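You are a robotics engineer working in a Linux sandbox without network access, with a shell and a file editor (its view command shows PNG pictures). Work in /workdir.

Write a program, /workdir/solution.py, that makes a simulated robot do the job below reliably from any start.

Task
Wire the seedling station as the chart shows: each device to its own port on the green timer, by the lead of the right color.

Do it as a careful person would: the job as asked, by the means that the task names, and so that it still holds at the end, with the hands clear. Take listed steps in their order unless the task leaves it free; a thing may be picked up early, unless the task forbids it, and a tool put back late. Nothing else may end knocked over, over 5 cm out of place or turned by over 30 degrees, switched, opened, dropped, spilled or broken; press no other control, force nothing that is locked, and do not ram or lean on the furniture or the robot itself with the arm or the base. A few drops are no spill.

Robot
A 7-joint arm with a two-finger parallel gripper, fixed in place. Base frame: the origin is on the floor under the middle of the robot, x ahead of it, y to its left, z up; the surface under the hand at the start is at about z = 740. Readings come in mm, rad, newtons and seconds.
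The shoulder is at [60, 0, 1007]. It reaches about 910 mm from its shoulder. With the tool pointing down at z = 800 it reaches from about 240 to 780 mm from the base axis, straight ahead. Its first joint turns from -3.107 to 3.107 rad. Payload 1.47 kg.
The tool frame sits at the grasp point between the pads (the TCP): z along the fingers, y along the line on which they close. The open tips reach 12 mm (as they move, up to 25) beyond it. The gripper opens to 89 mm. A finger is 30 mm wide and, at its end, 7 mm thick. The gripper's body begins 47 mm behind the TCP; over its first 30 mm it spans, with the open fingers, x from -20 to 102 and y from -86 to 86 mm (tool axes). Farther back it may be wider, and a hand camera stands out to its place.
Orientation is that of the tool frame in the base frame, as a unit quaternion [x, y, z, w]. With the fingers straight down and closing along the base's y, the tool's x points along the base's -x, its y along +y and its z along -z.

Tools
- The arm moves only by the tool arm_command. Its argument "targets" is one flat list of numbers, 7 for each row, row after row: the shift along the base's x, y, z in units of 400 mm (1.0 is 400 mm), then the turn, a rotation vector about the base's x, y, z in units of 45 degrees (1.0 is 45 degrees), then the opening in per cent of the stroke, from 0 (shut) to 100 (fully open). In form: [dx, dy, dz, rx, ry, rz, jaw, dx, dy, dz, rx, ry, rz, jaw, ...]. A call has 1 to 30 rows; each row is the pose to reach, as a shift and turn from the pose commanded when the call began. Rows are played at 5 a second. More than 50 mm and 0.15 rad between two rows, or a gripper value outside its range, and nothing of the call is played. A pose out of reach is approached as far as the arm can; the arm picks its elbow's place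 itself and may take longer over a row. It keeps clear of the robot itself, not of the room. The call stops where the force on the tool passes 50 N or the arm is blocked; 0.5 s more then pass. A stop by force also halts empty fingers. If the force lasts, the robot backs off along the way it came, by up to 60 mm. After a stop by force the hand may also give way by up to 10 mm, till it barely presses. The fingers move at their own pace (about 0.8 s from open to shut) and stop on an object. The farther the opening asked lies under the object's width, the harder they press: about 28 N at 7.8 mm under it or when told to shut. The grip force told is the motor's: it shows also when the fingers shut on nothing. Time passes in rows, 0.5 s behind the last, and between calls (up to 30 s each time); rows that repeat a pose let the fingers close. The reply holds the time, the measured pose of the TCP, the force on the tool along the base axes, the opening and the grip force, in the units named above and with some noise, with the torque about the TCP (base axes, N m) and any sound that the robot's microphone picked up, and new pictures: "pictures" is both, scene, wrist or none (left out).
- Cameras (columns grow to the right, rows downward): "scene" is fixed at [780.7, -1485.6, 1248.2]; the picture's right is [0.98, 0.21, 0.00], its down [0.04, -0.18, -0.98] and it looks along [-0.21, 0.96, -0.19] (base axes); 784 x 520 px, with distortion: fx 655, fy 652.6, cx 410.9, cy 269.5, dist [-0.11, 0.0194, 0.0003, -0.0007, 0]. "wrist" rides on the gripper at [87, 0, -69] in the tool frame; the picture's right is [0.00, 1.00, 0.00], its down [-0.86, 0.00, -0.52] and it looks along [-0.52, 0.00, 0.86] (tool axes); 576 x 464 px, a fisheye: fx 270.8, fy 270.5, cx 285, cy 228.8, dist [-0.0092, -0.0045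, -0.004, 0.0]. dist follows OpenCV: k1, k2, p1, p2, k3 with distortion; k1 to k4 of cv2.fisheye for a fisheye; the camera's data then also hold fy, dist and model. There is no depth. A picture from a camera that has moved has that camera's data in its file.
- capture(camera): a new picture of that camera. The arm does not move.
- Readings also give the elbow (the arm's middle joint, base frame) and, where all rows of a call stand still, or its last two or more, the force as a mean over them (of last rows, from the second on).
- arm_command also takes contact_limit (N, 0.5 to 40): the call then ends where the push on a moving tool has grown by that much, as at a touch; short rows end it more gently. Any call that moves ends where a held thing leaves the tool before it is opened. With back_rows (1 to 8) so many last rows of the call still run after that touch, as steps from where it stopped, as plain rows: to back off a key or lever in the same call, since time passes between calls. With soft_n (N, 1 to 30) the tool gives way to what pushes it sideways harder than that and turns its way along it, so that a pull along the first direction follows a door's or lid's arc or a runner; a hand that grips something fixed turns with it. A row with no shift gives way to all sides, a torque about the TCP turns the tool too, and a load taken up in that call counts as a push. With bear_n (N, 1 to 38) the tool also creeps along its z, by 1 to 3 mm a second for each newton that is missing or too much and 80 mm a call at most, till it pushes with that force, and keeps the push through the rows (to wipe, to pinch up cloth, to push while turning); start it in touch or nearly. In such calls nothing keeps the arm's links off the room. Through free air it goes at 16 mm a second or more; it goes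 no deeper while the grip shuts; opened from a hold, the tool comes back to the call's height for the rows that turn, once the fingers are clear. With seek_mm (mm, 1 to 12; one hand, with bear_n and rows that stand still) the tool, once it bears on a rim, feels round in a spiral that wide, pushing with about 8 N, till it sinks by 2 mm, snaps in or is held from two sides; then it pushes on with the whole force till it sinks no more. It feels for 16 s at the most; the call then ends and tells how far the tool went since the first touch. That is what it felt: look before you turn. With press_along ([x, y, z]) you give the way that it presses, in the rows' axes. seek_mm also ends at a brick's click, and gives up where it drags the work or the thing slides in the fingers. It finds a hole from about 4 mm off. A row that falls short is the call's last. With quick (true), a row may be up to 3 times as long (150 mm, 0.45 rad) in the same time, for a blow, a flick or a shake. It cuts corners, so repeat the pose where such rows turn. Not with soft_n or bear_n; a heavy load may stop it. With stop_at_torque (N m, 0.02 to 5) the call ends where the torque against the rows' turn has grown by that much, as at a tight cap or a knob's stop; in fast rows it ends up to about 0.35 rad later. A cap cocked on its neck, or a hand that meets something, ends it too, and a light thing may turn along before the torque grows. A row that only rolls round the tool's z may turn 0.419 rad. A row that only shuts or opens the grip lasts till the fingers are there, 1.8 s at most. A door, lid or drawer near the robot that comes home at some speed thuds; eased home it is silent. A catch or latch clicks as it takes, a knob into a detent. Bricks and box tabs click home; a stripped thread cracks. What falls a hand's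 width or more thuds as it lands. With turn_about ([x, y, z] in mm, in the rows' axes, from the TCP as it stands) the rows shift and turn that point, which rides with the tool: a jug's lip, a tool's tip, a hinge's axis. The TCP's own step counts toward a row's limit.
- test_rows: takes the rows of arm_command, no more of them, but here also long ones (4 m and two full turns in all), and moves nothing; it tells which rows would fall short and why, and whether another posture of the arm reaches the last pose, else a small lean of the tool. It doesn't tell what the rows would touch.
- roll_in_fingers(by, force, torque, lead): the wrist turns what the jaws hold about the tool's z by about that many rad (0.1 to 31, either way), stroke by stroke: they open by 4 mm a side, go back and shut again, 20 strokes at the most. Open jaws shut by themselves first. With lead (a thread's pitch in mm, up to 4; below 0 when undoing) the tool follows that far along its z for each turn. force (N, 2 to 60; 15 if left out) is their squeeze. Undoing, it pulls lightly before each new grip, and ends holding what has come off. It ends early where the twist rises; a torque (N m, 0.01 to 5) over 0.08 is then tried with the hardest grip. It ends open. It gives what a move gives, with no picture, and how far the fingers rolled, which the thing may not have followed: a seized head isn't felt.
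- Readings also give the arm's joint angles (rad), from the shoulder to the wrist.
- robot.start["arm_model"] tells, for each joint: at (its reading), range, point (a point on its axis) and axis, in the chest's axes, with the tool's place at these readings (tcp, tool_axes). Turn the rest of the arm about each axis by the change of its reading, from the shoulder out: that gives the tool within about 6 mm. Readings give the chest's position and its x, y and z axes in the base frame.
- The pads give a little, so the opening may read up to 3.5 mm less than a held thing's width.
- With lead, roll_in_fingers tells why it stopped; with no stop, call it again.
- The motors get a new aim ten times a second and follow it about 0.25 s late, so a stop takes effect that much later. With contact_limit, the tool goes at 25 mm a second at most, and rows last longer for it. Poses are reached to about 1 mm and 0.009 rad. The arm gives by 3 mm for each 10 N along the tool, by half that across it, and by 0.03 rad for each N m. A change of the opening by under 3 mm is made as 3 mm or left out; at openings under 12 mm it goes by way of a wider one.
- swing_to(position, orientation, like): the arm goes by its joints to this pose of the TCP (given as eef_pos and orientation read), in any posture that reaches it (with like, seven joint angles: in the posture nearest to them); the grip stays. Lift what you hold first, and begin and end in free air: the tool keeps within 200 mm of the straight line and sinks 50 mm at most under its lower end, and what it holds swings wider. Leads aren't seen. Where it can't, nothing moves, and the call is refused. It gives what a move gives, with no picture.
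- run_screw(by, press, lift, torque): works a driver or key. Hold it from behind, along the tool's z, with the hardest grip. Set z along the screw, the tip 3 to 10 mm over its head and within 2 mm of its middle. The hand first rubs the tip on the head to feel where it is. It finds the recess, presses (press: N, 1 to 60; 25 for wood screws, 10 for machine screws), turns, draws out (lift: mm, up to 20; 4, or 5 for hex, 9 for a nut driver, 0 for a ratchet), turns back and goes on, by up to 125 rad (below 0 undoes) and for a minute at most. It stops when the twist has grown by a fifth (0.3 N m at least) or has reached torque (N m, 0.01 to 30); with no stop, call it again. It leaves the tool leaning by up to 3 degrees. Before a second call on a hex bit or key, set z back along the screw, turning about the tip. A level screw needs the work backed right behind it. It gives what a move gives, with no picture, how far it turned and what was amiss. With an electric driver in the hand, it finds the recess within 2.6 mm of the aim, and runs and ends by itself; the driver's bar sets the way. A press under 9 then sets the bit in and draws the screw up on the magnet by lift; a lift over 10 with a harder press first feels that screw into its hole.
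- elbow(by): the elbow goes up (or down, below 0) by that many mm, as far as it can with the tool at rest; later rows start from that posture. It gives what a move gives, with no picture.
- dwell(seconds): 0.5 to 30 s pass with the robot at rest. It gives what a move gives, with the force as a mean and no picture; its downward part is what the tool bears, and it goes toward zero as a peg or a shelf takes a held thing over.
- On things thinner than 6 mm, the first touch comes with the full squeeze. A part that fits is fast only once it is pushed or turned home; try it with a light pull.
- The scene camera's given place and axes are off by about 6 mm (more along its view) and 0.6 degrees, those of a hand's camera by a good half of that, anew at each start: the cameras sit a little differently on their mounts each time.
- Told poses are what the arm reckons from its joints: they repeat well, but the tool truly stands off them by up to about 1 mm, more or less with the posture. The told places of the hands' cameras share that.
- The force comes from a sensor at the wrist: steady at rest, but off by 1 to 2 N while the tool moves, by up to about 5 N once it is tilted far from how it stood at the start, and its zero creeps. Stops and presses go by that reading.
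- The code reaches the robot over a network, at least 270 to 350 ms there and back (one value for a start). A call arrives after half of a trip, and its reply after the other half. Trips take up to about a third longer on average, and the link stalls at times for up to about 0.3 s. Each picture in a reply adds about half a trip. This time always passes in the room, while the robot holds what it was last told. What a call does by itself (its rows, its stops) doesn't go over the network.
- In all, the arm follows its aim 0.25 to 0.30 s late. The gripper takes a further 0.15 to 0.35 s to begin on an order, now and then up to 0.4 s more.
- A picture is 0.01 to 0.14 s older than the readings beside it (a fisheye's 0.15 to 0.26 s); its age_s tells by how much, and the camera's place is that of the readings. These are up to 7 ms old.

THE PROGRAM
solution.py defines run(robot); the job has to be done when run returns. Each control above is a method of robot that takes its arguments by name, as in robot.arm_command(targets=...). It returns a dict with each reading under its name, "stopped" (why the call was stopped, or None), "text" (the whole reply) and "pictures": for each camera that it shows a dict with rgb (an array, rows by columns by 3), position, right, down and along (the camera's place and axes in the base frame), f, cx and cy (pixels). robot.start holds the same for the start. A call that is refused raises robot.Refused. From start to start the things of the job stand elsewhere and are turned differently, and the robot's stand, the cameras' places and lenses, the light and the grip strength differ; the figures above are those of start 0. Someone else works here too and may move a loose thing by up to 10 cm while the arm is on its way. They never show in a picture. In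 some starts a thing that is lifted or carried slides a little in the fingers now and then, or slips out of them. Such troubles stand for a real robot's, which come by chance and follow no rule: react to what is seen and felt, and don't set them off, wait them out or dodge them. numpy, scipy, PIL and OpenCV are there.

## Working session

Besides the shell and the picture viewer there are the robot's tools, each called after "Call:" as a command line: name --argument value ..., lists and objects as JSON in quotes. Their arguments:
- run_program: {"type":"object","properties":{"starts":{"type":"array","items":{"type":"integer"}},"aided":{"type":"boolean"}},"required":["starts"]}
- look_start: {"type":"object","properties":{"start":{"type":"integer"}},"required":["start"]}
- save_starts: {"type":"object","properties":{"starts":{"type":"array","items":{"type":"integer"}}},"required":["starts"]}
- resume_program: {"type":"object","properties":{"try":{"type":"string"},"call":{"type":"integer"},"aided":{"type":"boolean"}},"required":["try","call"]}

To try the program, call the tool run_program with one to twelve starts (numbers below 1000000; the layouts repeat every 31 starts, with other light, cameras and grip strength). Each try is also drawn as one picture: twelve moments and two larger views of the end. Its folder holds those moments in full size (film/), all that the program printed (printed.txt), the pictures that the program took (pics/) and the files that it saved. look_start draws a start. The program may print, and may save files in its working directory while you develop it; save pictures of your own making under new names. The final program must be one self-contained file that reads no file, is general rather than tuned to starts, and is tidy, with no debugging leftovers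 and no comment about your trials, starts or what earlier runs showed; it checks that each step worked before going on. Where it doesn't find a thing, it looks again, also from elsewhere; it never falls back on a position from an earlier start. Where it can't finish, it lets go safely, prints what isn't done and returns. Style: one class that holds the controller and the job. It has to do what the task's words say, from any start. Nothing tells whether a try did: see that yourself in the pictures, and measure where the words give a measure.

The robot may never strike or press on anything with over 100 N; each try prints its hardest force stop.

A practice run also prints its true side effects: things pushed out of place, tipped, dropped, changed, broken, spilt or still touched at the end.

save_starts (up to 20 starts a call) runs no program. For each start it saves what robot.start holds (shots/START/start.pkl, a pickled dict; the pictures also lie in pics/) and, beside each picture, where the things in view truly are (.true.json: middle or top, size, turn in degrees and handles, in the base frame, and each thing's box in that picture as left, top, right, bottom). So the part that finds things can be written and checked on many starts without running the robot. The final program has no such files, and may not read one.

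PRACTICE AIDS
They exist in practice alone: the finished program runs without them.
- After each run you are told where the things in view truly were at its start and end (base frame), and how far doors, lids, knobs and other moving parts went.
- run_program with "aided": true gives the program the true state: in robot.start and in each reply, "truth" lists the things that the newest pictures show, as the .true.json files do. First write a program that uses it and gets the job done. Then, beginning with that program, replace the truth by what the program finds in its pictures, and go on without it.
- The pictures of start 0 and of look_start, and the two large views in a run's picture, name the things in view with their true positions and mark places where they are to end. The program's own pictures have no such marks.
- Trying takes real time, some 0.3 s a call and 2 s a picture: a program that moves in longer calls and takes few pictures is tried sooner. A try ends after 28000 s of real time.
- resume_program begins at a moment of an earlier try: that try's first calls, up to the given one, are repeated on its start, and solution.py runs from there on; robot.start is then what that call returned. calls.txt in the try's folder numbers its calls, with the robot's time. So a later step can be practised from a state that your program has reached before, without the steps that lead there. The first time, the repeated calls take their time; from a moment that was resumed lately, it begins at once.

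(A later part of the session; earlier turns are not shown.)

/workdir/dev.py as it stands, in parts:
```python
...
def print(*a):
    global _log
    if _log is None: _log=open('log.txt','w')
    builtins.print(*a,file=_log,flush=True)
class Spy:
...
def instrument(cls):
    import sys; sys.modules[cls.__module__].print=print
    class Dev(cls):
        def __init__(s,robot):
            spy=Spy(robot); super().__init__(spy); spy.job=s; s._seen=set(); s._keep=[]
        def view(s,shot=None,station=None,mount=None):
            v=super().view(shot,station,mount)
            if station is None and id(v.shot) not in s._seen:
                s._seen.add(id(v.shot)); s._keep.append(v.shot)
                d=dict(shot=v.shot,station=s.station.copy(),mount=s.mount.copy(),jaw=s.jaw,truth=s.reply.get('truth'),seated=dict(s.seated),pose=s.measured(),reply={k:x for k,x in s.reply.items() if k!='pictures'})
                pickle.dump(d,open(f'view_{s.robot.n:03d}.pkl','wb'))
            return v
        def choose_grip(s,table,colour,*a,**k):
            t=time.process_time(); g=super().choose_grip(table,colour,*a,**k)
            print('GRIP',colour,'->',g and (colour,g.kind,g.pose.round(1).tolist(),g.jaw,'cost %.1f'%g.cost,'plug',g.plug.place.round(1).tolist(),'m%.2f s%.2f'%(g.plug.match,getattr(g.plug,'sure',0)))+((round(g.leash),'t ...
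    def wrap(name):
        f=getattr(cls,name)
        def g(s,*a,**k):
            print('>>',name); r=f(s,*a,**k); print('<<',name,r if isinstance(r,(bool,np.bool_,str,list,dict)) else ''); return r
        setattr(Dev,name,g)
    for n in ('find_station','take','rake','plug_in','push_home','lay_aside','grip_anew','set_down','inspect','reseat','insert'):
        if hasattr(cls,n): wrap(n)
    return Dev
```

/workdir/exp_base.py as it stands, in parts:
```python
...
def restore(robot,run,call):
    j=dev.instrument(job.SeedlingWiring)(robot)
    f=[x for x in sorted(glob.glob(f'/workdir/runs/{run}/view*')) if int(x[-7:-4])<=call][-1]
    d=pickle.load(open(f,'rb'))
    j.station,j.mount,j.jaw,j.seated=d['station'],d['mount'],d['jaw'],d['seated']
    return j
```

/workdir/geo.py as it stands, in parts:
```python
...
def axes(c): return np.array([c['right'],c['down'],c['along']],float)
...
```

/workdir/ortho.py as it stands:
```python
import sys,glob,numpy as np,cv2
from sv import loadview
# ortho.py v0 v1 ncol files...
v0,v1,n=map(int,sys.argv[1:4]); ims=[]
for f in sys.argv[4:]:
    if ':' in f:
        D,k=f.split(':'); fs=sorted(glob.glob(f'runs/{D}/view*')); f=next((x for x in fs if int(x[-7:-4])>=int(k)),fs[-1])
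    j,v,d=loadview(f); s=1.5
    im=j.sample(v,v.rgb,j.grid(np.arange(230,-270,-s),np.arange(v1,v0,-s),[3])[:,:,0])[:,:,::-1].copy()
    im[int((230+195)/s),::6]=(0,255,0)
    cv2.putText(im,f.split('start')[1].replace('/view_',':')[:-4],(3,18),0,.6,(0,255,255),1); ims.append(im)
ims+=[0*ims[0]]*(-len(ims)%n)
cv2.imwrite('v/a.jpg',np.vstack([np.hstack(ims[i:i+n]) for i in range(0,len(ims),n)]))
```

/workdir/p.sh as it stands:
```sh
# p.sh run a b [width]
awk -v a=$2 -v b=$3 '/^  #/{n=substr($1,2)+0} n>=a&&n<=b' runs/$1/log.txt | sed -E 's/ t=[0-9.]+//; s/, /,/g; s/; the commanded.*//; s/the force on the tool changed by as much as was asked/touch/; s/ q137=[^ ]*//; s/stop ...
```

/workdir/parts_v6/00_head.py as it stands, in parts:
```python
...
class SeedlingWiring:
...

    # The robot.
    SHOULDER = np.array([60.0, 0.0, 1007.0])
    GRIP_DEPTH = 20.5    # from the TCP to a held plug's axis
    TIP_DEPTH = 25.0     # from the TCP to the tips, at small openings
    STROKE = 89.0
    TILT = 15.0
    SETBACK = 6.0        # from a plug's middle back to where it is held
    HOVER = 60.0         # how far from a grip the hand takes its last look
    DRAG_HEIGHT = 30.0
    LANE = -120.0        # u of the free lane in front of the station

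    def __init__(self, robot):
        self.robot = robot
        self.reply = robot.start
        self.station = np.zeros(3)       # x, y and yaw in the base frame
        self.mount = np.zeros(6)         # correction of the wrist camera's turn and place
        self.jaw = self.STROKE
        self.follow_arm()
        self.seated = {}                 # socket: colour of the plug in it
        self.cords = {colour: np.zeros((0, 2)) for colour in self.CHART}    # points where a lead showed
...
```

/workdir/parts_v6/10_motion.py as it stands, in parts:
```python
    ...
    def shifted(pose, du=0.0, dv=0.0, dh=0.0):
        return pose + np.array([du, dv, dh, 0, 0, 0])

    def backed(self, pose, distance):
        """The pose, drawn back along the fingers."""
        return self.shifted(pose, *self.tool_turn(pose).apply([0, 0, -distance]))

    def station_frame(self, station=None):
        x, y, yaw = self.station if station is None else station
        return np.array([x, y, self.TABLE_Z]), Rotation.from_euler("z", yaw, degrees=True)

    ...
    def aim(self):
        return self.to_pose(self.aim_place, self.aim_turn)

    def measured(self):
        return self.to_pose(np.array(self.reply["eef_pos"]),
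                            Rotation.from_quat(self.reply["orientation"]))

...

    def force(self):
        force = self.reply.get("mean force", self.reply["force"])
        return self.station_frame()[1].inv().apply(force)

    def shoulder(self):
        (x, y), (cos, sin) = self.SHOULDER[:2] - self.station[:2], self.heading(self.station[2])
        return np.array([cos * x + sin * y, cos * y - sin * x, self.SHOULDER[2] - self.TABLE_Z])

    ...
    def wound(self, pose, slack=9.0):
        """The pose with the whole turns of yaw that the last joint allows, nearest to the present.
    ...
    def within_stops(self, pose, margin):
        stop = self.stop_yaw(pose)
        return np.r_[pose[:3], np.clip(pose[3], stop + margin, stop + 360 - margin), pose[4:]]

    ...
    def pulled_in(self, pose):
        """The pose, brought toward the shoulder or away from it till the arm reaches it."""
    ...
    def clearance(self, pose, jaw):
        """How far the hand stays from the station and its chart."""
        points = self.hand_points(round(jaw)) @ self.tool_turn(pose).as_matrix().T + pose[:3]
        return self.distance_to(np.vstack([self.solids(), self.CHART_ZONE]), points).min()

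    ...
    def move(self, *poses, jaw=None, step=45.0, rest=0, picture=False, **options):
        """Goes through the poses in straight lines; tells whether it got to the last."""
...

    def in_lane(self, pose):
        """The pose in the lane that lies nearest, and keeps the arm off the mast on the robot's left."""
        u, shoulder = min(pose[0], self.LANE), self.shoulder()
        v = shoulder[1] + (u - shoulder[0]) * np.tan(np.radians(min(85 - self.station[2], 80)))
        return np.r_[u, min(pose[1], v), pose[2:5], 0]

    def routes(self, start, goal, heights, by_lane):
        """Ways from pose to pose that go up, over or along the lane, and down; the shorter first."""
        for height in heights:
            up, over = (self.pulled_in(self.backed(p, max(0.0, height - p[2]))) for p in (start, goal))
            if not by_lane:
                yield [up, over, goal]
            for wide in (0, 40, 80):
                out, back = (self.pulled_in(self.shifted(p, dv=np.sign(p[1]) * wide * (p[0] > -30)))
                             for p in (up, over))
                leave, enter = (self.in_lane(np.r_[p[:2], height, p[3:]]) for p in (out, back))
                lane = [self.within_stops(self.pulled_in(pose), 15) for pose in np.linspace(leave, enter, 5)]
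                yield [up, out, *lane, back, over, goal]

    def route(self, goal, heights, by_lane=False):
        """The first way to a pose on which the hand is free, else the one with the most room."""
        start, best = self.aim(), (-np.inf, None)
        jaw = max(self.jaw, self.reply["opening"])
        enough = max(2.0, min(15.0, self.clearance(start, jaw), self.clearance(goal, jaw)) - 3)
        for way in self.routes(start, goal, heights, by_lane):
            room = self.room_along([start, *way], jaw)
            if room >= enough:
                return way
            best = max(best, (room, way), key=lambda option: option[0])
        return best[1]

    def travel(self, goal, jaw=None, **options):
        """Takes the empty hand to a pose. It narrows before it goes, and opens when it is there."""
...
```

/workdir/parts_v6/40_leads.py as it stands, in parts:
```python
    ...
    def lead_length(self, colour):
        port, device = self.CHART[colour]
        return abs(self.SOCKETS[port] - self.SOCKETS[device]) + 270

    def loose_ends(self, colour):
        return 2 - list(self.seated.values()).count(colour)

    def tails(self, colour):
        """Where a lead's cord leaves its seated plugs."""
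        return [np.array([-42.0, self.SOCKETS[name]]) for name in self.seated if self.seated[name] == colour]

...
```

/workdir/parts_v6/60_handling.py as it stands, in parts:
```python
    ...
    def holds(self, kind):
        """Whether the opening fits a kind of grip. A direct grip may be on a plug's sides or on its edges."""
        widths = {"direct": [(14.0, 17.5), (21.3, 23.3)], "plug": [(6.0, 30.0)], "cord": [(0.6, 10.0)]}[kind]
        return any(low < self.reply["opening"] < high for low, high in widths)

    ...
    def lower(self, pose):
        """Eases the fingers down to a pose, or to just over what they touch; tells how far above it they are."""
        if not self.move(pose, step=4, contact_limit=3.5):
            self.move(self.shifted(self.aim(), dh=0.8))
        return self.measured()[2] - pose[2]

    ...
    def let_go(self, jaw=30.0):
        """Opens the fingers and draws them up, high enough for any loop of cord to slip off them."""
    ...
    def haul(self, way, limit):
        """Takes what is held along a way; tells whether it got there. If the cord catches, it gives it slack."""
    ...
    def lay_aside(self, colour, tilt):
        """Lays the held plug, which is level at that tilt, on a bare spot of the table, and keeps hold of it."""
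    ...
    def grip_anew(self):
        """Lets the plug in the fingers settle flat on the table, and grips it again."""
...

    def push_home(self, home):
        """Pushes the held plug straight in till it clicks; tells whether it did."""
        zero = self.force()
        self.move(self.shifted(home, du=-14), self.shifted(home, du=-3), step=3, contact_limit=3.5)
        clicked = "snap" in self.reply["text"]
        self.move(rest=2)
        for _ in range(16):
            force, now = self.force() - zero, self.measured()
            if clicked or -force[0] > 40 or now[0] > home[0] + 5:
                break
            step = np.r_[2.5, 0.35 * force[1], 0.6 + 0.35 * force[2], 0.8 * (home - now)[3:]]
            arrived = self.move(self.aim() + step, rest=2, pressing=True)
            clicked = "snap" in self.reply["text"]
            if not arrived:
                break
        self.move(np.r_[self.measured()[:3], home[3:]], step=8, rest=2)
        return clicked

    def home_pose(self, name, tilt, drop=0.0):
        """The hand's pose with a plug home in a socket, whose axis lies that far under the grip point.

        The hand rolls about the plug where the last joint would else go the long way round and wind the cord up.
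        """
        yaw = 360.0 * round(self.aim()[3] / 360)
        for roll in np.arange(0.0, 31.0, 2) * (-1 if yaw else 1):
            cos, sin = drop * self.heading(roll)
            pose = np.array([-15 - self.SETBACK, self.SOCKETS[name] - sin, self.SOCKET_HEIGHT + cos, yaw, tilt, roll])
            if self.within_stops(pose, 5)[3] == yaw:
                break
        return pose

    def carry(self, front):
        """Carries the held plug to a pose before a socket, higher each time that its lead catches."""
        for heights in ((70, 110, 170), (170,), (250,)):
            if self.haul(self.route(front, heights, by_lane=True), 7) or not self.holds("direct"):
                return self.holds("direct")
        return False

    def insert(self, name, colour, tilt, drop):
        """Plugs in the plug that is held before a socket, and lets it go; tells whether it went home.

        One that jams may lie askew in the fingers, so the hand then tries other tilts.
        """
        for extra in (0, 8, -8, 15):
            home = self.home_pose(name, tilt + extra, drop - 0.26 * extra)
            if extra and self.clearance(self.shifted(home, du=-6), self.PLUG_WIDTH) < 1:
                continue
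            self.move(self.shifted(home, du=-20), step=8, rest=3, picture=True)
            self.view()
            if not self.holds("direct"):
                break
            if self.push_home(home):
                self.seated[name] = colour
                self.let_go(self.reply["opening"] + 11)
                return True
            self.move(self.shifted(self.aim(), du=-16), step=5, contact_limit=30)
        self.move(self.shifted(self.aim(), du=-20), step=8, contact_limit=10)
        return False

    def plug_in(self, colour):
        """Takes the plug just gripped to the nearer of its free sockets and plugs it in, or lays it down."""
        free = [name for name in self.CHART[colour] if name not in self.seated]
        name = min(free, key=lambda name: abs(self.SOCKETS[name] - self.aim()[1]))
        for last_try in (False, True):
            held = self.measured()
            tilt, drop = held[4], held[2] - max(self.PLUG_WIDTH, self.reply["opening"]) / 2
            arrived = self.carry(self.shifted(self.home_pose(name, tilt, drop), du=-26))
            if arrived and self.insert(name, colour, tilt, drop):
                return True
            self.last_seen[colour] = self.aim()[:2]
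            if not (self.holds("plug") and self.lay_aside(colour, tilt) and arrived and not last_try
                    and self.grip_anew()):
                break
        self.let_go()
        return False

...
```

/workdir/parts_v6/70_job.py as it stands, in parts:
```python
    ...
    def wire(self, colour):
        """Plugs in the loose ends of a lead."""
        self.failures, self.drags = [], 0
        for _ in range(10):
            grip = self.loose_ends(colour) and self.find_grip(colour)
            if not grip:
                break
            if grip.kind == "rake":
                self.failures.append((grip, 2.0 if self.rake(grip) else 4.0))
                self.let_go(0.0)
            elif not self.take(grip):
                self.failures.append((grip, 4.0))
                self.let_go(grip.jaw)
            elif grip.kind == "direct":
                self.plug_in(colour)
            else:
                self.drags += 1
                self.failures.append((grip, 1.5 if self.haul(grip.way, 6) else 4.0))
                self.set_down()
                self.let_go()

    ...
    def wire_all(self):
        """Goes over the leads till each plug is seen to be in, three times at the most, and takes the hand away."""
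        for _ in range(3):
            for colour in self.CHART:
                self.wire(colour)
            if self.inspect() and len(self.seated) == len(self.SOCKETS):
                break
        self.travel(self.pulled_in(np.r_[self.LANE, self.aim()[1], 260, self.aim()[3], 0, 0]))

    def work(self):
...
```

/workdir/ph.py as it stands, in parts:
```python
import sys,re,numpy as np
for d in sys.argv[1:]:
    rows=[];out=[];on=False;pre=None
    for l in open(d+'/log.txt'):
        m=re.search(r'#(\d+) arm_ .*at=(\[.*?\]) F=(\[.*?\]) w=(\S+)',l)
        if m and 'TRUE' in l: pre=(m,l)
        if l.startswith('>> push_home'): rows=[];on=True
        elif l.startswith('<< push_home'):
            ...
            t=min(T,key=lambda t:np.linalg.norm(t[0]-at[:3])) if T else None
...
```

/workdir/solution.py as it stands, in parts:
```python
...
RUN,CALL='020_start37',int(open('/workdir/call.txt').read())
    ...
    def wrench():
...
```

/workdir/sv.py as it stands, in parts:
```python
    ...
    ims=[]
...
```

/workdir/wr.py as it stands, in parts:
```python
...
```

```bash
cd /workdir && python - <<'EOF'
import re
p='parts/60_handling.py'; s=open(p).read()
a=s.index('    def push_home(self, home):'); b=s.index('    def home_pose(')
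s=s[:a]+'''    def push_home(self, home, limit):
        """Pushes the held plug straight in, the harder the more way it makes, till it clicks.

        If it doesn't, tells how deep it got, how much way it made, and how far above the socket the push acted.
        """
        zero = self.wrench()
        self.move(self.shifted(home, du=-14), self.shifted(home, du=-3), step=3, contact_limit=3.5)
        clicked = "snap" in self.reply["text"]
        self.move(rest=2)
        touch, pushes, moments = self.measured()[0], 1e-6, 0.0
        for _ in range(16):
            (force, torque), now = self.wrench() - zero, self.measured()
            arm = self.backed(now, self.GRIP_DEPTH)[:3] - [0, now[1], self.SOCKET_HEIGHT]
            pushes, moments = pushes + force[0] ** 2, moments + force[0] * (torque + np.cross(arm, force))[1]
            if clicked or -force[0] > min(limit, 14 + 7 * (now[0] - touch)) or now[0] > home[0] + 5:
                break
            step = np.r_[2.5, 0.35 * force[1], 0.6 + 0.35 * force[2], 0.8 * (home - now)[3:]]
            arrived = self.move(self.aim() + step, rest=2, pressing=True)
            clicked = "snap" in self.reply["text"]
            if not arrived:
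                break
        self.move(np.r_[self.measured()[:3], home[3:]], step=8, rest=2)
        return None if clicked else (now[0], now[0] - touch, np.clip(moments / pushes, -12, 12))

'''+s[b:]
a=s.index('    def insert(self'); b=s.index('    def plug_in(')
s=s[:a]+'''    def insert(self, name, colour, tilt, drop):
        """Plugs in the plug that is held before a socket, and lets it go; tells whether it went home.

        A plug that has slid in the fingers stalls. If its pin is on the rim, the hand shifts it and tilts it
        a little; if the pin jams in the hole, the hand tilts it about the pin's tip.
        """
        rim = np.inf
        for limit in (32, 32, 32, 36, 40, 40):
            home = self.home_pose(name, tilt, drop)
            self.move(self.shifted(home, du=-20), step=8, rest=3, picture=True)
            self.view()
            if not self.holds("direct"):
                break
            stall = self.push_home(home, limit)
            if not stall:
                self.seated[name] = colour
                self.let_go(self.reply["opening"] + 11)
                return True
            self.move(self.shifted(self.aim(), du=-16), step=5, contact_limit=30)
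            depth, way, height = stall
            print("STALL", np.round(stall, 1))
            rim = min(rim, depth)
            if way < 0.6 and depth < rim + 1.5:
                turn, drop = -height, drop - height
            else:
                turn = 8 * np.sign(height)
            for share in (1.0, 0.7, 0.4, 0.0):
                turned = tilt + share * turn, drop - share * self.PIN_REACH * np.radians(turn)
                if self.clearance(self.shifted(self.home_pose(name, *turned), du=-2), self.PLUG_WIDTH) > 1:
                    break
            tilt, drop = turned
        self.move(self.shifted(self.aim(), du=-20), step=8, contact_limit=10)
        return False

'''+s[b:]
open(p,'w').write(s)
p='parts/10_motion.py'; s=open(p).read()
a=s.index('    def force(self):'); b=s.index('    def shoulder(')
s=s[:a]+'''    def wrench(self):
        """The force on the tool and the torque about the TCP (N mm), along the station's axes."""
        force = self.reply.get("mean force", self.reply["force"])
        return self.station_frame()[1].inv().apply([force, 1000 * np.array(self.reply["torque"])])

'''+s[b:]
open(p,'w').write(s)
p='parts/00_head.py'; s=open(p).read()
s=s.replace('''    HOVER = 60.0 ''','''    PIN_REACH = 31.5     # from there to the tip of its pin
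    HOVER = 60.0 ''')
open(p,'w').write(s)
p='dev.py'; s=open(p).read()
s=s.replace("print('<<',name,r if isinstance","print('<<',name,(r is None) if name=='push_home' else r if isinstance")
open(p,'w').write(s)
EOF
grep -n "self.force()" parts/*; sh build.sh; python ph.py runs/020_start40 | head -30; python br.py runs/020_start40 | cut -c1-200 | head -30
```

```text
runs/020_start40
#37 v158 t15 r0 NO F39 u-31>-26>-26 h40>40 plug[7,-1,39]/0/99
#58 v157 t23 r0 NO F39 u-29>-27>-26 h38>38 plug[6,0,36]/0/103
#79 v158 t7 r-0 OK F26 u-28>-23>-19 h45>45 plug[3,0,39]/0/87
#133 v26 t15 r-2 OK F13 u-32>-28>-24 h41>41 plug[8,1,39]/0/92
#180 v-78 t15 r0 OK F20 u-30>-25>-21 h42>42 plug[6,0,40]/38/90
#263 v236 t15 r14 NO F37 u-32>-28>-25 h41>43 plug[6,1,37]/17/86
#280 v237 t23 r14 NO F38 u-26>-25>-15 h40>40 plug[1,1,35]/15/86
#297 v236 t7 r16 NO F2 u-24>-15>-15 h43>45 plug[-9,0,43]/68/58
#306 v237 t30 r16 NO F9 u-24>-16>-16 h37>39 plug[-9,1,33]/35/80
#409 v-158 t15 r-0 OK F14 u-30>-27>-24 h41>42 plug[7,0,40]/-1/90
#453 v-26 t15 r-6 OK F18 u-31>-28>-25 h41>41 plug[9,0,40]/0/90
#484 v78 t15 r-0 OK F18 u-26>-23>-19 h41>41 plug[4,1,40]/0/90
#521 v-236 t15 r-16 OK F21 u-30>-25>-22 h42>42 plug[7,0,39]/0/91
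#578 v237 t15 r0 NO F39 u-26>-22>-20 h41>42 plug[2,0,46]/89/72
#599 v236 t23 r0 NO F40 u-24>-17>-16 h40>39 plug[-1,0,44]/89/80
#620 v237 t7 r0 NO F38 u-24>-16>-16 h43>45 plug[-3,0,49]/89/65
#641 v236 t30 r-0 NO F9 u-24>-16>-16 h37>38 plug[-6,1,41]/91/86
#681 v236 t15 r-0 NO F23 u-24>-16>-16 h42>44 plug[-6,1,45]/88/72
#695 v236 t23 r0 NO F27 u-24>-16>-16 h40>41 plug[-6,1,43]/87/80
#710 v237 t8 r-0 NO F26 u-24>-16>-16 h45>46 plug[-4,0,49]/90/64
#725 v237 t30 r0 NO F12 u-24>-15>-15 h38>39 plug[-7,0,40]/88/87
#931 v236 t15 r-0 NO F40 u-26>-15>-15 h40>42 plug[3,1,44]/158/78
#952 v237 t23 r-0 NO F18 u-25>-16>-16 h37>40 plug[-4,0,38]/-118/90
#965 v236 t7 r-0 NO F40 u-24>-16>-16 h41>45 plug[-5,0,42]/90/75
#986 v236 t30 r-0 NO F21 u-24>-16>-16 h36>38 plug[-6,1,34]/-91/96
#1028 v236 t14 r0 NO F40 u-24>-16>-16 h42>44 plug[-4,0,44]/89/73
#1047 v237 t23 r-0 NO F24 u-24>-16>-16 h40>42 plug[-5,0,42]/91/81
#1061 v237 t7 r-0 NO F32 u-24>-15>-15 h44>47 plug[-5,0,48]/90/65
#1078 v237 t30 r-0 NO F11 u-24>-16>-15 h38>40 plug[-5,0,39]/94/87
== runs/020_start40

#14 x2 (yellow,direct,[144,306,9,336,15,0],32,c0.6p[149,303,336],m0.84 s0.15)  [#54 push_home [-25,156,39,-0,14,-0]F[-38,2,2] w15.9 stops so far: 1 | stopped in row 3: the arm was blocked] push_home=F
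#99 x4 (yellow,cord,[-51,305,4,-167,0,0],22,c7.1p[18,323,15],m0.83 s0.45,72,to,[-125,300,186]) 
#118 x2 (yellow,direct,[-62,309,9,27,15,0],32,c0.5p[-57,312,27],m0.83 s0.21)  plug_in=True
#150 x3 (redp[107,-338,6,353,-6,0],26,c9.4p[107,-338,353],m0.84 s0.36,0,to,[25,-450,-7]) 
#163 x2 (red,direct,[25,-437,9,348,15,0],32,c2.9p[31,-438,348],m0.80 s0.18)  plug_in=True
#196 x2 (redp[27,-303,16,3,24,18],26,c9.9p[45,-302,3],m0.84 s0.15,0,to,[0,-425,3])  take=False
#205 x2 (red,rake,[50,-297,24,332,0,45],0,c12.1p[47,-302,2],m0.84 s0.21,0,to,[18,-360,332])  rake=True
#213 x2 (red,rake,[44,-289,21,336,0,45],0,c13.4p[37,-306,-3],m0.83 s0.18,0,to,[17,-354,337])  rake=True
#222 x3 (red,rake,[32,-295,15,350,0,30],0,c10.9p[28,-315,350],m0.82 s0.32,0,to,[20,-364,350])  rake=False
#229 x2 (redp[26,-316,17,372,24,6],38,c10.0p[26,-316,347],m0.82 s0.20,0,to,[0,-425,12]) 
#244 x2 (red,direct,[0,-422,9,0,15,0],32,c0.3p[6,-421,0],m0.83 s0.20)  [#276 push_home [-25,235,43,0,14,14]F[-1,0,0] w15.9 stops so far: 3 | stopped in row 1: the arm was blocked (arm near the robot's
#368 x5 (red,direct,[-125,178,9,6,15,0],32,c0.8p[-119,179,6],m0.80 s0.20)  take=False
#376 x2 (red,direct,[-126,180,9,5,15,0],32,c4.8p[-120,180,5],m0.76 s0.23)  take=False
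#385 x2 (blue,direct,[99,-383,9,331,15,0],32,c1.3p[104,-386,331],m0.84 s0.20)  [#387 take [93,-382,31,-27,15,0]F[-0,0,1] w31.6 OOR joint 1, 7 at its end (1 is at the shoulder)] take=False
#394 x2 (blue,direct,[74,-423,9,330,15,0],32,c2.8p[79,-426,330],m0.84 s0.20)  plug_in=True
#423 x2 (bluep[-42,-221,11,280,0,18],26,c7.6p[-42,-221,280],m0.84 s0.31,0,to,[-100,-225,280]) 
#438 x2 (blue,direct,[-99,-217,9,268,15,0],32,c0.8p[-99,-223,268],m0.79 s0.24)  plug_in=True
#467 x2 (white,direct,[105,439,9,2,15,0],32,c0.3p[111,440,2],m0.85 s0.23)  plug_in=True
#498 x2 (white,direct,[56,437,9,45,15,0],32,c1.7p[60,441,45],m0.83 s0.19)  plug_in=True
[-2.2 -0.5 -1.5 -0.3 -1.4  0.2 -1.6] inspect=True
#542 x2 (red,direct,[-129,157,9,335,15,0],32,c1.0p[-123,154,335],m0.75 s0.16)  take=False
#552 x2 (red,direct,[-128,157,9,337,15,0],32,c4.9p[-122,155,337],m0.75 s0.16)  push_home=False push_home=False push_home=False push_home=False insert=False lay_aside=True grip_anew=True push_home=Fals
#746 x2 (red,direct,[-84,255,9,10,15,0],32,c1.1p[-78,256,10],m0.79 s0.18)  take=False
#755 x2 (red,direct,[-83,250,9,7,15,0],32,c5.0p[-77,251,7],m0.80 s0.20)  take=False
#764 x2 (redp[-79,247,5,4,0,0],26,c5.0p[-79,247,4],m0.81 s0.30,0,to,[-75,300,365]) 
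#778 x2 (red,direct,[-81,270,9,8,15,0],32,c1.1p[-75,271,8],m0.80 s0.22)  take=False
#788 x2 (red,direct,[-81,271,9,12,15,0],32,c5.0p[-76,272,12],m0.80 s0.20)  take=False
#798 x2 (redp[-75,268,5,9,0,0],26,c5.1p[-75,268,9],m0.80 s0.27,0,to,[-75,325,369]) 
```

View /workdir/runs/020_start38/film.png

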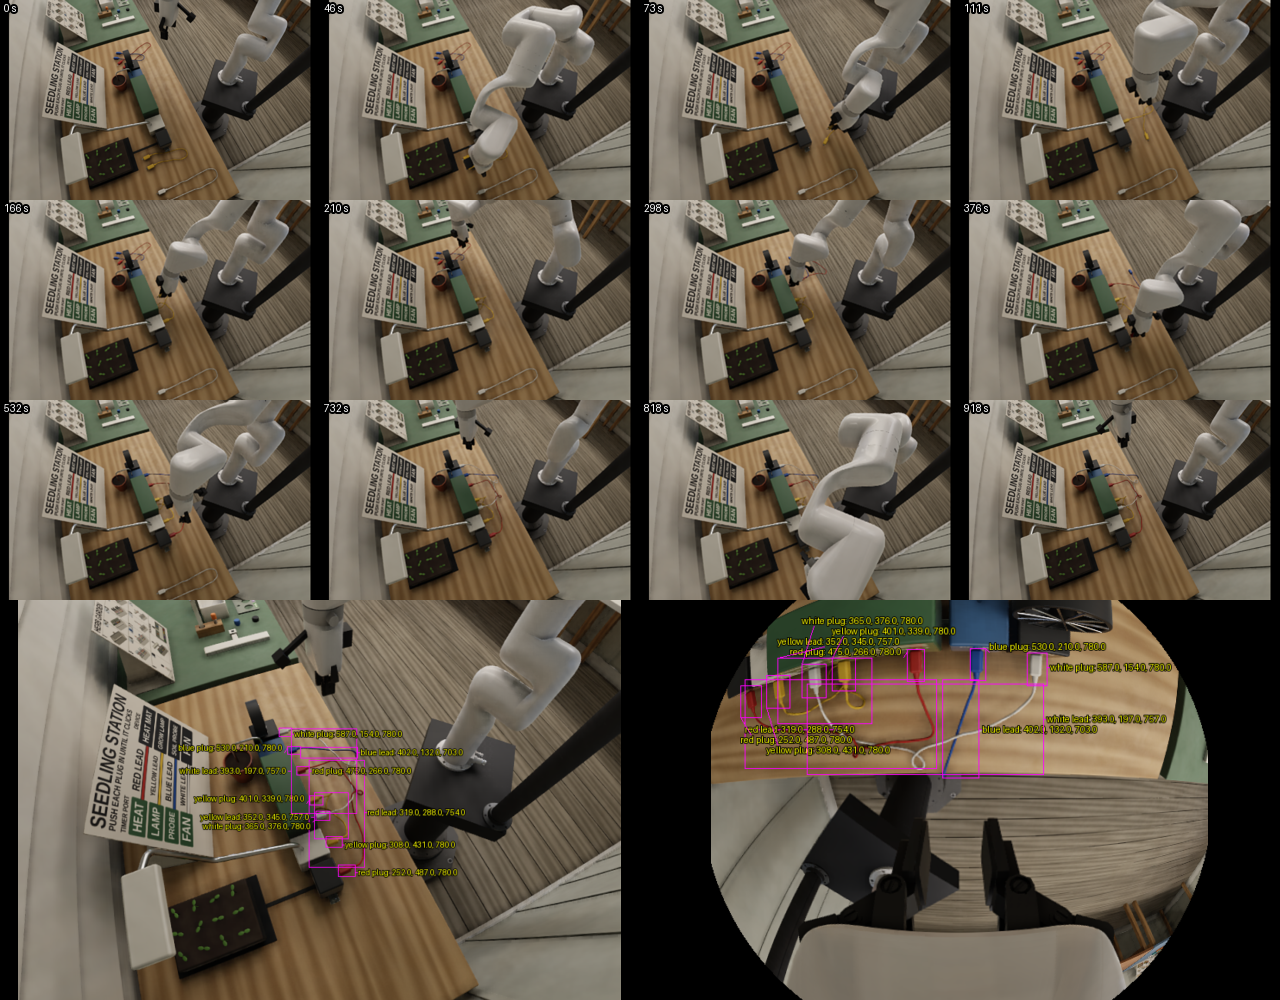

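```bash
cd /workdir && for r in 020_start38 020_start41; do echo $r; grep -E "TRUE|>> plug_in|<< plug_in" runs/$r/log.txt | python -c "
import sys,re
last=None;n=0
for l in sys.stdin:
    if 'TRUE' not in l: print(l.strip()); continue
    t=' '.join(x.rsplit('/',1)[0] for x in l.split('TRUE')[1].split() if x[0] in 'rb')
    if t!=last: print(l.split()[0],t); n+=1
    last=t
    if n>15: break
"; done; python ortho.py -600 -150 3 020_start38:7 2>&1 | tail -1; ls runs/020_start38/view* | head -30 | tr '\n' ' ' | sed 's#runs/020_start38/view_##g'; echo; ls runs/020_start41/view* | head -30 | tr '\n' ' ' | sed 's#runs/020_start41/view_##g'
```

```text
020_start38
#1 r[96,-290,8]/28 r[120,-339,9]/30 b[136,-392,8]/-27 b[110,-434,8]/-27
#2 r[98,-295,8]/27 r[122,-345,9]/29 b[137,-398,8]/-28 b[110,-440,8]/-28
#3 r[99,-305,8]/29 r[125,-354,9]/31 b[142,-405,8]/-26 b[117,-449,8]/-26
#4 r[86,-300,8]/27 r[111,-349,9]/29 b[126,-401,8]/-28 b[100,-444,8]/-28
#6 r[83,-300,8]/27 r[107,-349,9]/29 b[123,-402,8]/-28 b[96,-444,8]/-28
#10 r[83,-301,8]/27 r[107,-351,9]/29 b[122,-403,8]/-28 b[95,-445,8]/-28
>> plug_in
<< plug_in True
>> plug_in
<< plug_in True
#95 r[-17,-349,8]/29 r[46,-373,8]/26 b[111,-406,8]/-10 b[96,-446,8]/-20
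>> plug_in
#110 r[-33,-78,39]/-0 r[-88,-254,8]/8 b[-93,-304,8]/-72 b[-132,-297,9]/-73
<< plug_in True
#125 r[-15,-78,40]/-0 r[-84,-253,8]/5 b[-95,-303,8]/-77 b[-134,-294,9]/-80
>> plug_in
#145 r[-15,-78,40]/-0 r[-32,236,40]/-0 b[-170,-157,8]/-55 b[-226,42,-187]/-151
<< plug_in True
#160 r[-15,-78,40]/-0 r[-16,236,40]/2 b[-173,-145,8]/-45 b[-205,52,-202]/-157
>> plug_in
#178 r[-15,-78,40]/-0 r[-16,236,40]/3 b[-35,-158,41]/-0 b[-231,14,-127]/-160
<< plug_in True
#194 r[-15,-78,40]/-0 r[-16,236,40]/3 b[-16,-156,40]/1 b[-192,-114,-207]/-103
>> plug_in
<< plug_in True
>> plug_in
<< plug_in True
#284 r[-15,-78,40]/-0 r[-16,236,40]/3 b[-16,-156,40]/3 b[-192,-114,-207]/-103
020_start41
#1 r[187,-293,8]/20 r[203,-338,8]/20 b[204,-430,8]/-24 b[173,-467,8]/-26
#2 r[187,-292,8]/20 r[203,-338,8]/20 b[204,-429,8]/-24 b[172,-467,8]/-26
#3 r[179,-289,8]/20 r[195,-335,8]/20 b[195,-426,8]/-24 b[163,-464,8]/-26
#4 r[176,-288,8]/20 r[192,-334,8]/20 b[192,-425,8]/-24 b[160,-463,8]/-26
#6 r[178,-289,8]/20 r[194,-335,8]/20 b[195,-427,8]/-24 b[163,-464,8]/-26
#7 r[179,-289,8]/20 r[195,-335,8]/20 b[196,-426,8]/-24 b[164,-464,8]/-26
>> plug_in
<< plug_in True
>> plug_in
<< plug_in True
#137 r[87,-348,8]/32 r[92,-397,8]/35 b[172,-428,8]/-4 b[163,-472,8]/-11
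>> plug_in
#157 r[-34,-77,40]/-0 r[97,-398,8]/19 b[172,-429,8]/-5 b[163,-472,8]/-9
<< plug_in True
#173 r[-16,-78,40]/-0 r[97,-398,8]/19 b[172,-429,8]/-5 b[163,-472,8]/-9
>> plug_in
#191 r[-15,-77,40]/-0 r[-35,237,41]/-0 b[-142,-133,8]/-91 b[-193,-115,8]/-94
<< plug_in True
#209 r[-15,-77,40]/-0 r[-16,237,40]/-0 b[-142,-129,8]/-93 b[-193,-108,8]/-97
>> plug_in
#240 r[-15,-77,40]/-0 r[-16,237,40]/-0 b[-31,-157,40]/-0 b[-230,61,-111]/163
<< plug_in True
#254 r[-15,-77,40]/-0 r[-16,237,40]/1 b[-16,-156,40]/-1 b[-230,57,-105]/159
>> plug_in
<< plug_in True
>> plug_in
#323 r[-15,-77,40]/-0 r[-16,237,40]/1 b[-16,-156,40]/-2 b[-230,57,-105]/159
<< plug_in True
#338 r[-15,-77,40]/-0 r[-16,237,40]/1 b[-16,-156,40]/-3 b[-230,57,-105]/159
001.pkl 002.pkl 003.pkl 004.pkl 006.pkl 010.pkl 012.pkl 028.pkl 041.pkl 043.pkl 068.pkl 081.pkl 082.pkl 095.pkl 096.pkl 110.pkl 125.pkl 126.pkl 145.pkl 160.pkl 162.pkl 164.pkl 178.pkl 194.pkl 196.pkl 197.pkl 199.pkl 201.pkl 203.pkl 205.pkl 
001.pkl 002.pkl 003.pkl 004.pkl 006.pkl 007.pkl 009.pkl 021.pkl 022.pkl 036.pkl 055.pkl 056.pkl 070.pkl 071.pkl 086.pkl 087.pkl 107.pkl 124.pkl 125.pkl 137.pkl 138.pkl 157.pkl 173.pkl 174.pkl 191.pkl 209.pkl 211.pkl 213.pkl 214.pkl 215.pkl 
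```

```bash
cd /workdir && cat ortho.py | head -30; python ortho.py -600 -20 3 020_start38:68 020_start38:95 020_start38:125 020_start41:86 020_start41:137 020_start41:173
```

```text
import sys,glob,numpy as np,cv2
from sv import loadview
# ortho.py v0 v1 ncol files...
v0,v1,n=map(int,sys.argv[1:4]); ims=[]
for f in sys.argv[4:]:
    if ':' in f:
        D,k=f.split(':'); fs=sorted(glob.glob(f'runs/{D}/view*')); f=next((x for x in fs if int(x[-7:-4])>=int(k)),fs[-1])
    j,v,d=loadview(f); s=1.5
    im=j.sample(v,v.rgb,j.grid(np.arange(230,-270,-s),np.arange(v1,v0,-s),[3])[:,:,0])[:,:,::-1].copy()
    im[int((230+195)/s),::6]=(0,255,0)
    cv2.putText(im,f.split('start')[1].replace('/view_',':')[:-4],(3,18),0,.6,(0,255,255),1); ims.append(im)
ims+=[0*ims[0]]*(-len(ims)%n)
cv2.imwrite('v/a.jpg',np.vstack([np.hstack(ims[i:i+n]) for i in range(0,len(ims),n)]))
```

View /workdir/v/a.jpg

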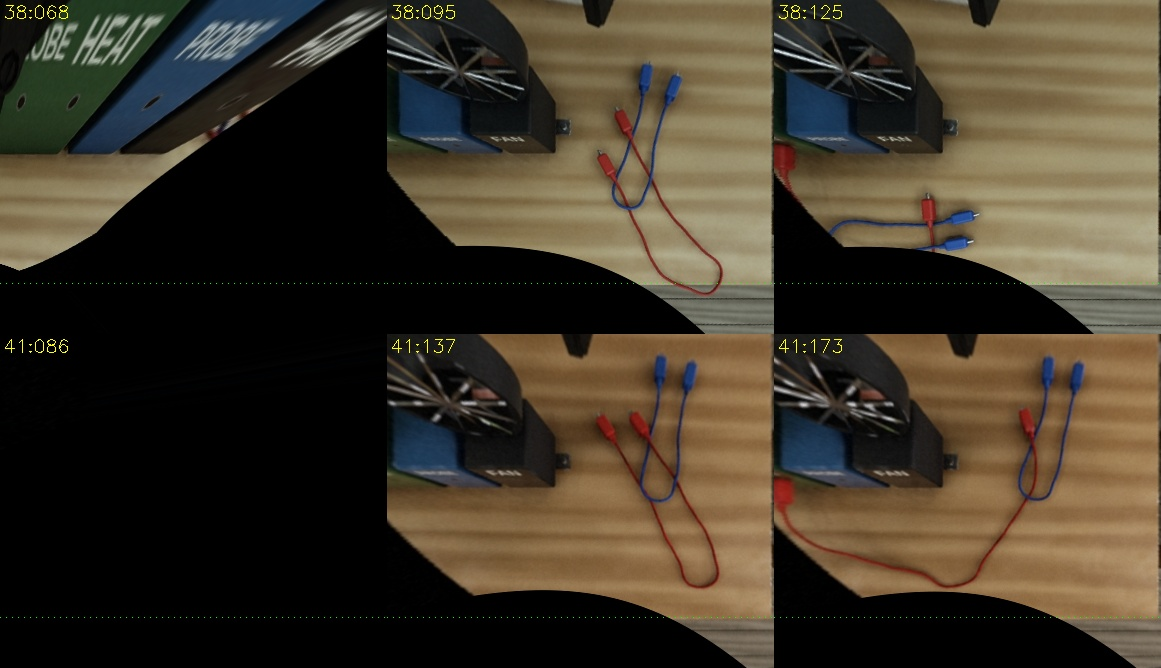

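```bash
cd /workdir && python br.py runs/020_start47 | cut -c1-170 | head -24; ls runs/020_start47/view* | sed 's#runs/020_start47/view_##g;s#.pkl##' | head -40 | tr '\n' ' '; python wr.py 3 0.75 020_start47:4 020_start47:95 020_start47:110 020_start47:150 020_start47:190 020_start47:200
```

```text
== runs/020_start47

#9 x2 (yellow,direct,[74,345,9,17,15,0],32,c3.8p[80,347,17],m0.83 s0.20)  plug_in=True
#40 x2 (yellowp[29,326,5,243,0,0],26,c5.4p[29,326,63],m0.81 s0.36,0,to,[0,400,244]) 
#53 x2 (yellow,direct,[-2,393,9,70,15,0],32,c0.7p[-0,399,70],m0.82 s0.20)  plug_in=True
#87 x2 (red,rake,[132,-302,16,492,0,-45],0,c13.0p[113,-319,332],m0.80 s0.38,0,to,[80,-350,492])  rake=True
#96 x2 (red,rake,[90,-345,16,495,0,-45],0,c8.3p[75,-360,315],m0.83 s0.37,0,to,[41,-396,496])  rake=True
#106 x2 (red,rake,[98,-349,16,475,0,-45],0,c9.0p[75,-359,315],m0.82 s0.39,0,to,[35,-379,475])  rake=True
#115 x2 (red,rake,[68,-353,16,484,0,-45],0,c8.3p[51,-365,304],m0.81 s0.37,0,to,[11,-393,484])  rake=True
#123 x2 (red,rake,[73,-361,16,462,0,-45],0,c9.0p[49,-366,302],m0.80 s0.39,0,to,[5,-376,462])  rake=True
#132 x2 (redp[-18,-375,5,447,0,0],26,c7.8p[-18,-375,267],m0.83 s0.40,0,to,[-75,-400,87]) 
#145 x2 (red,direct,[-64,-377,8,238,10,0],32,c16.2p[-68,-382,238],m0.82 s0.24)  plug_in=True
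#200 x14 (blue,cord,[-0,-431,4,326,0,0],22,c7.8p[172,-458,344],m0.84 s0.23,178,to,[-75,-425,316]) 
#219 x2 (blue,direct,[88,-396,9,349,15,0],32,c0.4p[94,-397,349],m0.83 s0.20)  plug_in=True
#251 x2 (blue,direct,[-82,-389,9,306,15,0],32,c0.3p[-78,-394,306],m0.83 s0.21)  plug_in=True
#293 x3 (white,rake,[144,435,15,347,0,30],0,c8.4p[139,415,347],m0.86 s0.28,0,to,[129,367,348])  rake=True
#302 x2 (white,direct,[122,360,9,331,15,0],32,c0.4p[128,357,331],m0.84 s0.24)  plug_in=True
#334 x2 (white,direct,[92,420,9,35,15,0],32,c0.4p[97,424,35],m0.84 s0.21)  plug_in=True
[2.3 2.5 0.8 0.7 1.6 1.6 0.4] inspect=True
[2.1 2.  1.1 1.3 2.1 1.8 0.3] inspect=True
[ 2.1  2.2  0.5  0.6  1.3  2.  -0.1] inspect=True
Not done: the red lead is not plugged into the heat mat socket. (+24 looks, #413)
001 002 003 004 006 007 009 024 039 040 051 053 072 086 087 095 096 104 106 114 115 122 123 131 132 143 145 164 181 182 184 185 187 189 190 191 192 194 195 197 
```

View /workdir/v/a.jpg

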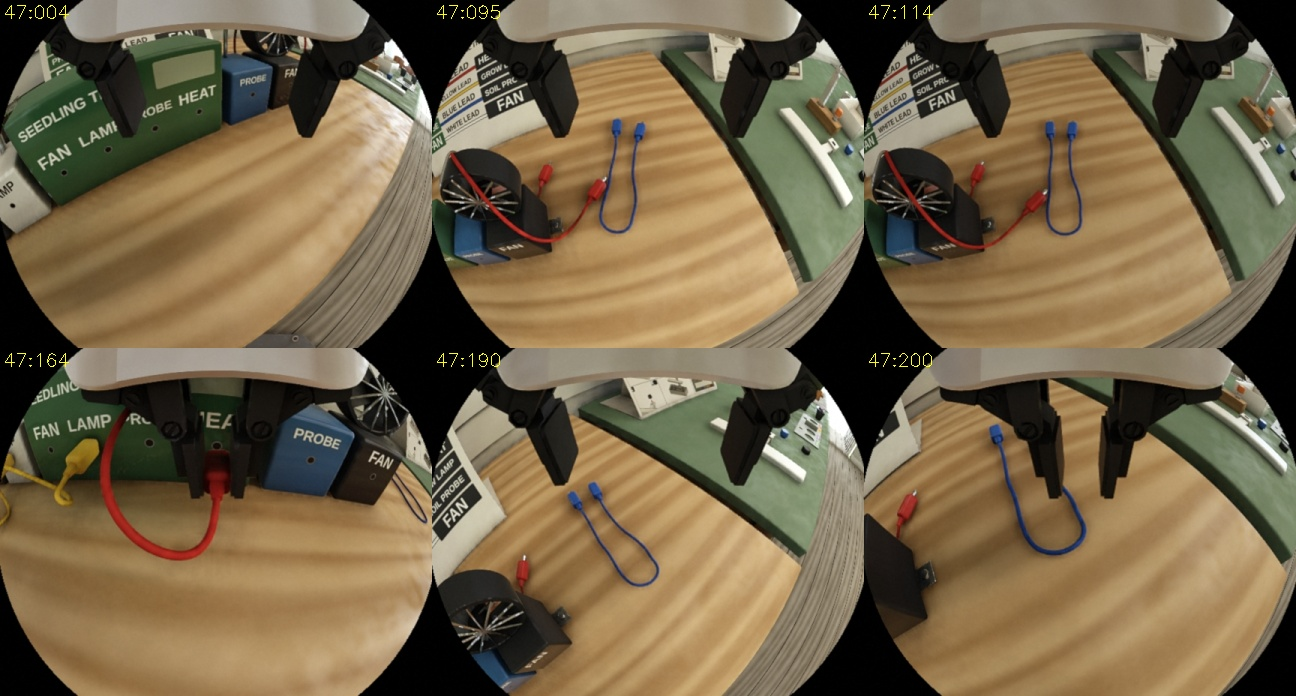

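```bash
cd /workdir && python - <<'EOF'
p='parts/10_motion.py'; s=open(p).read()
s=s.replace('''    def in_lane(self, pose):
        """The pose in the lane that lies nearest, and keeps the arm off the mast on the robot's left."""
        u, shoulder = min(pose[0], self.LANE), self.shoulder()
''','''    def in_lane(self, pose, lane=None):
        """The nearest pose in a lane along the station that keeps the arm off the mast on the robot's left."""
        u, shoulder = lane or min(pose[0], self.LANE), self.shoulder()
''')
s=s.replace('''    def routes(self, start, goal, heights, by_lane):
        """Ways from pose to pose that go up, over or along the lane, and down; the shorter first."""''','''    def routes(self, start, goal, heights, lane):
        """Ways from pose to pose that go up, along a lane or else straight over, and down; the shorter first."""''')
s=s.replace("if not by_lane:","if not lane:")
s=s.replace('''                leave, enter = (self.in_lane(np.r_[p[:2], height, p[3:]]) for p in (out, back))
                lane = [self.within_stops(self.pulled_in(pose), 15) for pose in np.linspace(leave, enter, 5)]
                yield [up, out, *lane, back, over, goal]
''','''                leave, enter = (self.in_lane(np.r_[p[:2], height, p[3:]], lane) for p in (out, back))
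                along = [self.within_stops(self.pulled_in(pose), 15) for pose in np.linspace(leave, enter, 5)]
                yield [up, out, *along, back, over, goal]
''')
s=s.replace("def route(self, goal, heights, by_lane=False):","def route(self, goal, heights, lane=None):").replace("self.routes(start, goal, heights, by_lane)","self.routes(start, goal, heights, lane)")
open(p,'w').write(s)
p='parts/00_head.py'; s=open(p).read()
s=s.replace('''    LANE = -120.0        # u of the free lane in front of the station
''','''    LANE = -120.0        # u of the free lane in front of the station
    INNER_LANE = -70.0   # farther from the table's edge, for a plug that has no other one trailing
''')
open(p,'w').write(s)
p='parts/60_handling.py'; s=open(p).read()
a=s.index('    def carry(self'); b=s.index('    def insert(')
s=s[:a]+'''    def carry(self, front, colour):
        """Carries the held plug to a pose before a socket, higher each time that its lead catches."""
        lane = self.INNER_LANE if self.tails(colour) else self.LANE
        for heights in ((70, 110, 170), (170,), (250,)):
            if self.haul(self.route(front, heights, lane), 7) or not self.holds("direct"):
                return self.holds("direct")
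        return False

'''+s[b:]
a=s.index('    def plug_in(self')
s=s[:a]+'''    def plug_in(self, colour, tilt, drop):
        """Takes the held plug to the nearer of its free sockets and plugs it in, or else lays it down.

        The plug is level at that tilt, and its axis lies that far under the grip point.
        """
        free = [name for name in self.CHART[colour] if name not in self.seated]
        name = min(free, key=lambda name: abs(self.SOCKETS[name] - self.aim()[1]))
        for last_try in (False, True):
            arrived = self.carry(self.shifted(self.home_pose(name, tilt, drop), du=-26), colour)
            if arrived and self.insert(name, colour, tilt, drop):
                return True
            self.last_seen[colour] = self.aim()[:2]
            if not (self.holds("plug") and self.lay_aside(colour, tilt) and arrived and not last_try
                    and self.grip_anew()):
                break
            tilt, drop = self.seat_in_hand()
        self.let_go()
        return False

    def seat_in_hand(self):
        """The tilt and drop of a plug that has just been gripped on the table."""
        held = self.measured()
        return held[4], held[2] - max(self.PLUG_WIDTH, self.reply["opening"]) / 2

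    def unplug(self, name, gap):
        """Draws a plug that stands out by that gap from its socket; tells whether the hand has it."""
        pose = self.shifted(self.home_pose(name, self.TILT), du=-gap)
        if self.travel(self.backed(pose, self.HOVER), jaw=30.0) and self.lower(self.wound(pose)) < 3:
            self.move(jaw=0, rest=3)
        if self.jaw == 0 and self.holds("direct"):
            self.move(self.shifted(self.aim(), du=-24), step=2, contact_limit=40)
            if self.holds("direct") and self.measured()[0] < pose[0] - 20:
                return True
        self.let_go()
        return False

    def reseat(self, name, colour, gap):
        """Draws out a plug that hangs loose in its socket, and plugs it in anew."""
        if self.unplug(name, gap) and not self.insert(name, colour, self.TILT, 0.0):
            self.lay_aside(colour, self.TILT)
            self.let_go()

    def hoist(self, colour):
        """Frees a lead's loose end that is cornered, twisted or over the table's edge.

        The hand draws the other plug, lifts the whole lead by it, lets it down in the open and plugs it in again.
        """
        name = next(name for name in self.seated if self.seated[name] == colour)
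        if not self.unplug(name, 0.0):
            return
        del self.seated[name]
        v, yaw, top = self.SOCKETS[name], self.aim()[3], self.lead_length(colour) + 20
        spot = np.array([0.0, 400 * np.sign(v)])
        poses = [(self.INNER_LANE, v, 170, yaw, self.TILT, 0), (self.INNER_LANE, v, top, yaw, 45, 0),
                 (*spot, top, yaw, 45, 0), (*spot, top - 80, yaw, 45, 0)]
        poses = np.vstack([np.linspace(a, b, 4)[:-1] for a, b in zip(poses, poses[1:] + poses[:1])] + poses[:1])
        self.haul([self.within_stops(self.pulled_in(pose), 10) for pose in poses], 8)
        self.last_seen[colour] = spot
        self.plug_in(colour, self.TILT, 0.0)

'''
open(p,'w').write(s)
p='parts/70_job.py'; s=open(p).read()
s=s.replace("                self.plug_in(colour)\n","                self.plug_in(colour, *self.seat_in_hand())\n")
s=s.replace('''                self.wire(colour)
''','''                self.wire(colour)
                if self.loose_ends(colour) == 1:
                    self.hoist(colour)
                    self.wire(colour)
''')
open(p,'w').write(s)
p='dev.py'; s=open(p).read()
s=s.replace("'reseat','insert')","'reseat','insert','hoist','unplug')")
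open(p,'w').write(s)
EOF
sh build.sh; grep -n "by_lane" parts/*; cat > exp.py <<'EOF'
import sys; sys.path.insert(0,'/workdir')
from exp_base import *
def run(robot):
    RUN,CALL,*code=open('/workdir/call.txt').read().split(None,2)
    j=restore(robot,RUN,int(CALL)); dev.print('<< find_station')
    exec(code[0],dict(j=j,np=np,dev=dev))
EOF
cp exp.py solution.py; sh p.sh 020_start38 192 196 150;  echo "020_start38 194 j.hoist('blue'); j.wire('blue'); j.inspect()" > call.txt
```

```text
#192 swin at=[-120.3,-110.9,279.7,-50.2,-0.3,-0.2] F=[0.2,0.4,0.1] w=26.7  
#193 at=[-60.4,-180.9,169.6,-45.6,-0.1,-0.0] F=[0.1,0.1,0.3] w=26.7  
#194 at=[-59.8,-180.0,169.6,-45.5,0.0,0.0] F=[-0.0,0.2,0.0] w=88.8 PIC TRUE r[-15,-78,40]/-0/90 r[-16,236,40]/3/91 y[-16,157,40]/2/91 y[-16,26,40]/-0/
GRIP blue -> None cpu 0.0 []
#195 elbo at=[-59.8,-180.0,169.6,-45.5,0.0,0.0] F=[0.0,0.3,0.1] w=88.8  out of reach,approached as far as the arm can: row 1
#196 at=[-3.7,-417.2,189.7,-50.2,0.2,0.4] F=[0.3,0.0,0.4] w=88.8 PIC TRUE r[-15,-78,40]/-0/90 r[-16,236,40]/3/91 y[-16,157,40]/2/91 y[-16,26,40]/-0/90
GRIP blue -> None cpu 0.0 []
```

Call:
resume_program --try "020_start38" --call 194 --aided true

```text
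start 38: the program ran to its end; ended at 736 s after 97 calls; force stops 0; side effects: none; picture: runs/022_start38/film.png
truly, at the start (base frame, mm): red lead middle [688.0, 21.0, 743.0]; red plug middle [702.0, 177.0, 748.0], turned -18.0 degrees; red plug middle [754.0, 159.0, 749.0], turned -16.0 degrees; yellow lead middle [222.0, 574.0, 743.0]; yellow plug middle [291.0, 658.0, 748.0], turned -41.0 degrees; yellow plug middle [327.0, 627.0, 748.0], turned -41.0 degrees; blue lead middle [700.0, 78.0, 744.0]; blue plug middle [802.0, 133.0, 748.0], turned -73.0 degrees; blue plug middle [813.0, 84.0, 748.0], turned -73.0 degrees; white lead middle [77.0, 647.0, 742.0]; white plug middle [169.0, 770.0, 748.0], turned -46.0 degrees; white plug middle [202.0, 735.0, 748.0], turned -46.0 degrees
truly, at the end (base frame, mm): red lead middle [290.0, 292.0, 757.0]; red plug middle [475.0, 266.0, 780.0], turned -45.0 degrees; red plug middle [252.0, 487.0, 780.0], turned -43.0 degrees; yellow lead middle [352.0, 345.0, 757.0]; yellow plug middle [308.0, 431.0, 780.0], turned -43.0 degrees; yellow plug middle [401.0, 339.0, 780.0], turned -45.0 degrees; blue lead middle [409.0, 214.0, 770.0]; blue plug middle [530.0, 210.0, 780.0], turned -44.0 degrees; blue plug middle [437.0, 302.0, 780.0], turned 135.0 degrees; white lead middle [77.0, 647.0, 742.0]; white plug middle [169.0, 770.0, 748.0], turned -46.0 degrees; white plug middle [202.0, 735.0, 748.0], turned -46.0 degrees
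```

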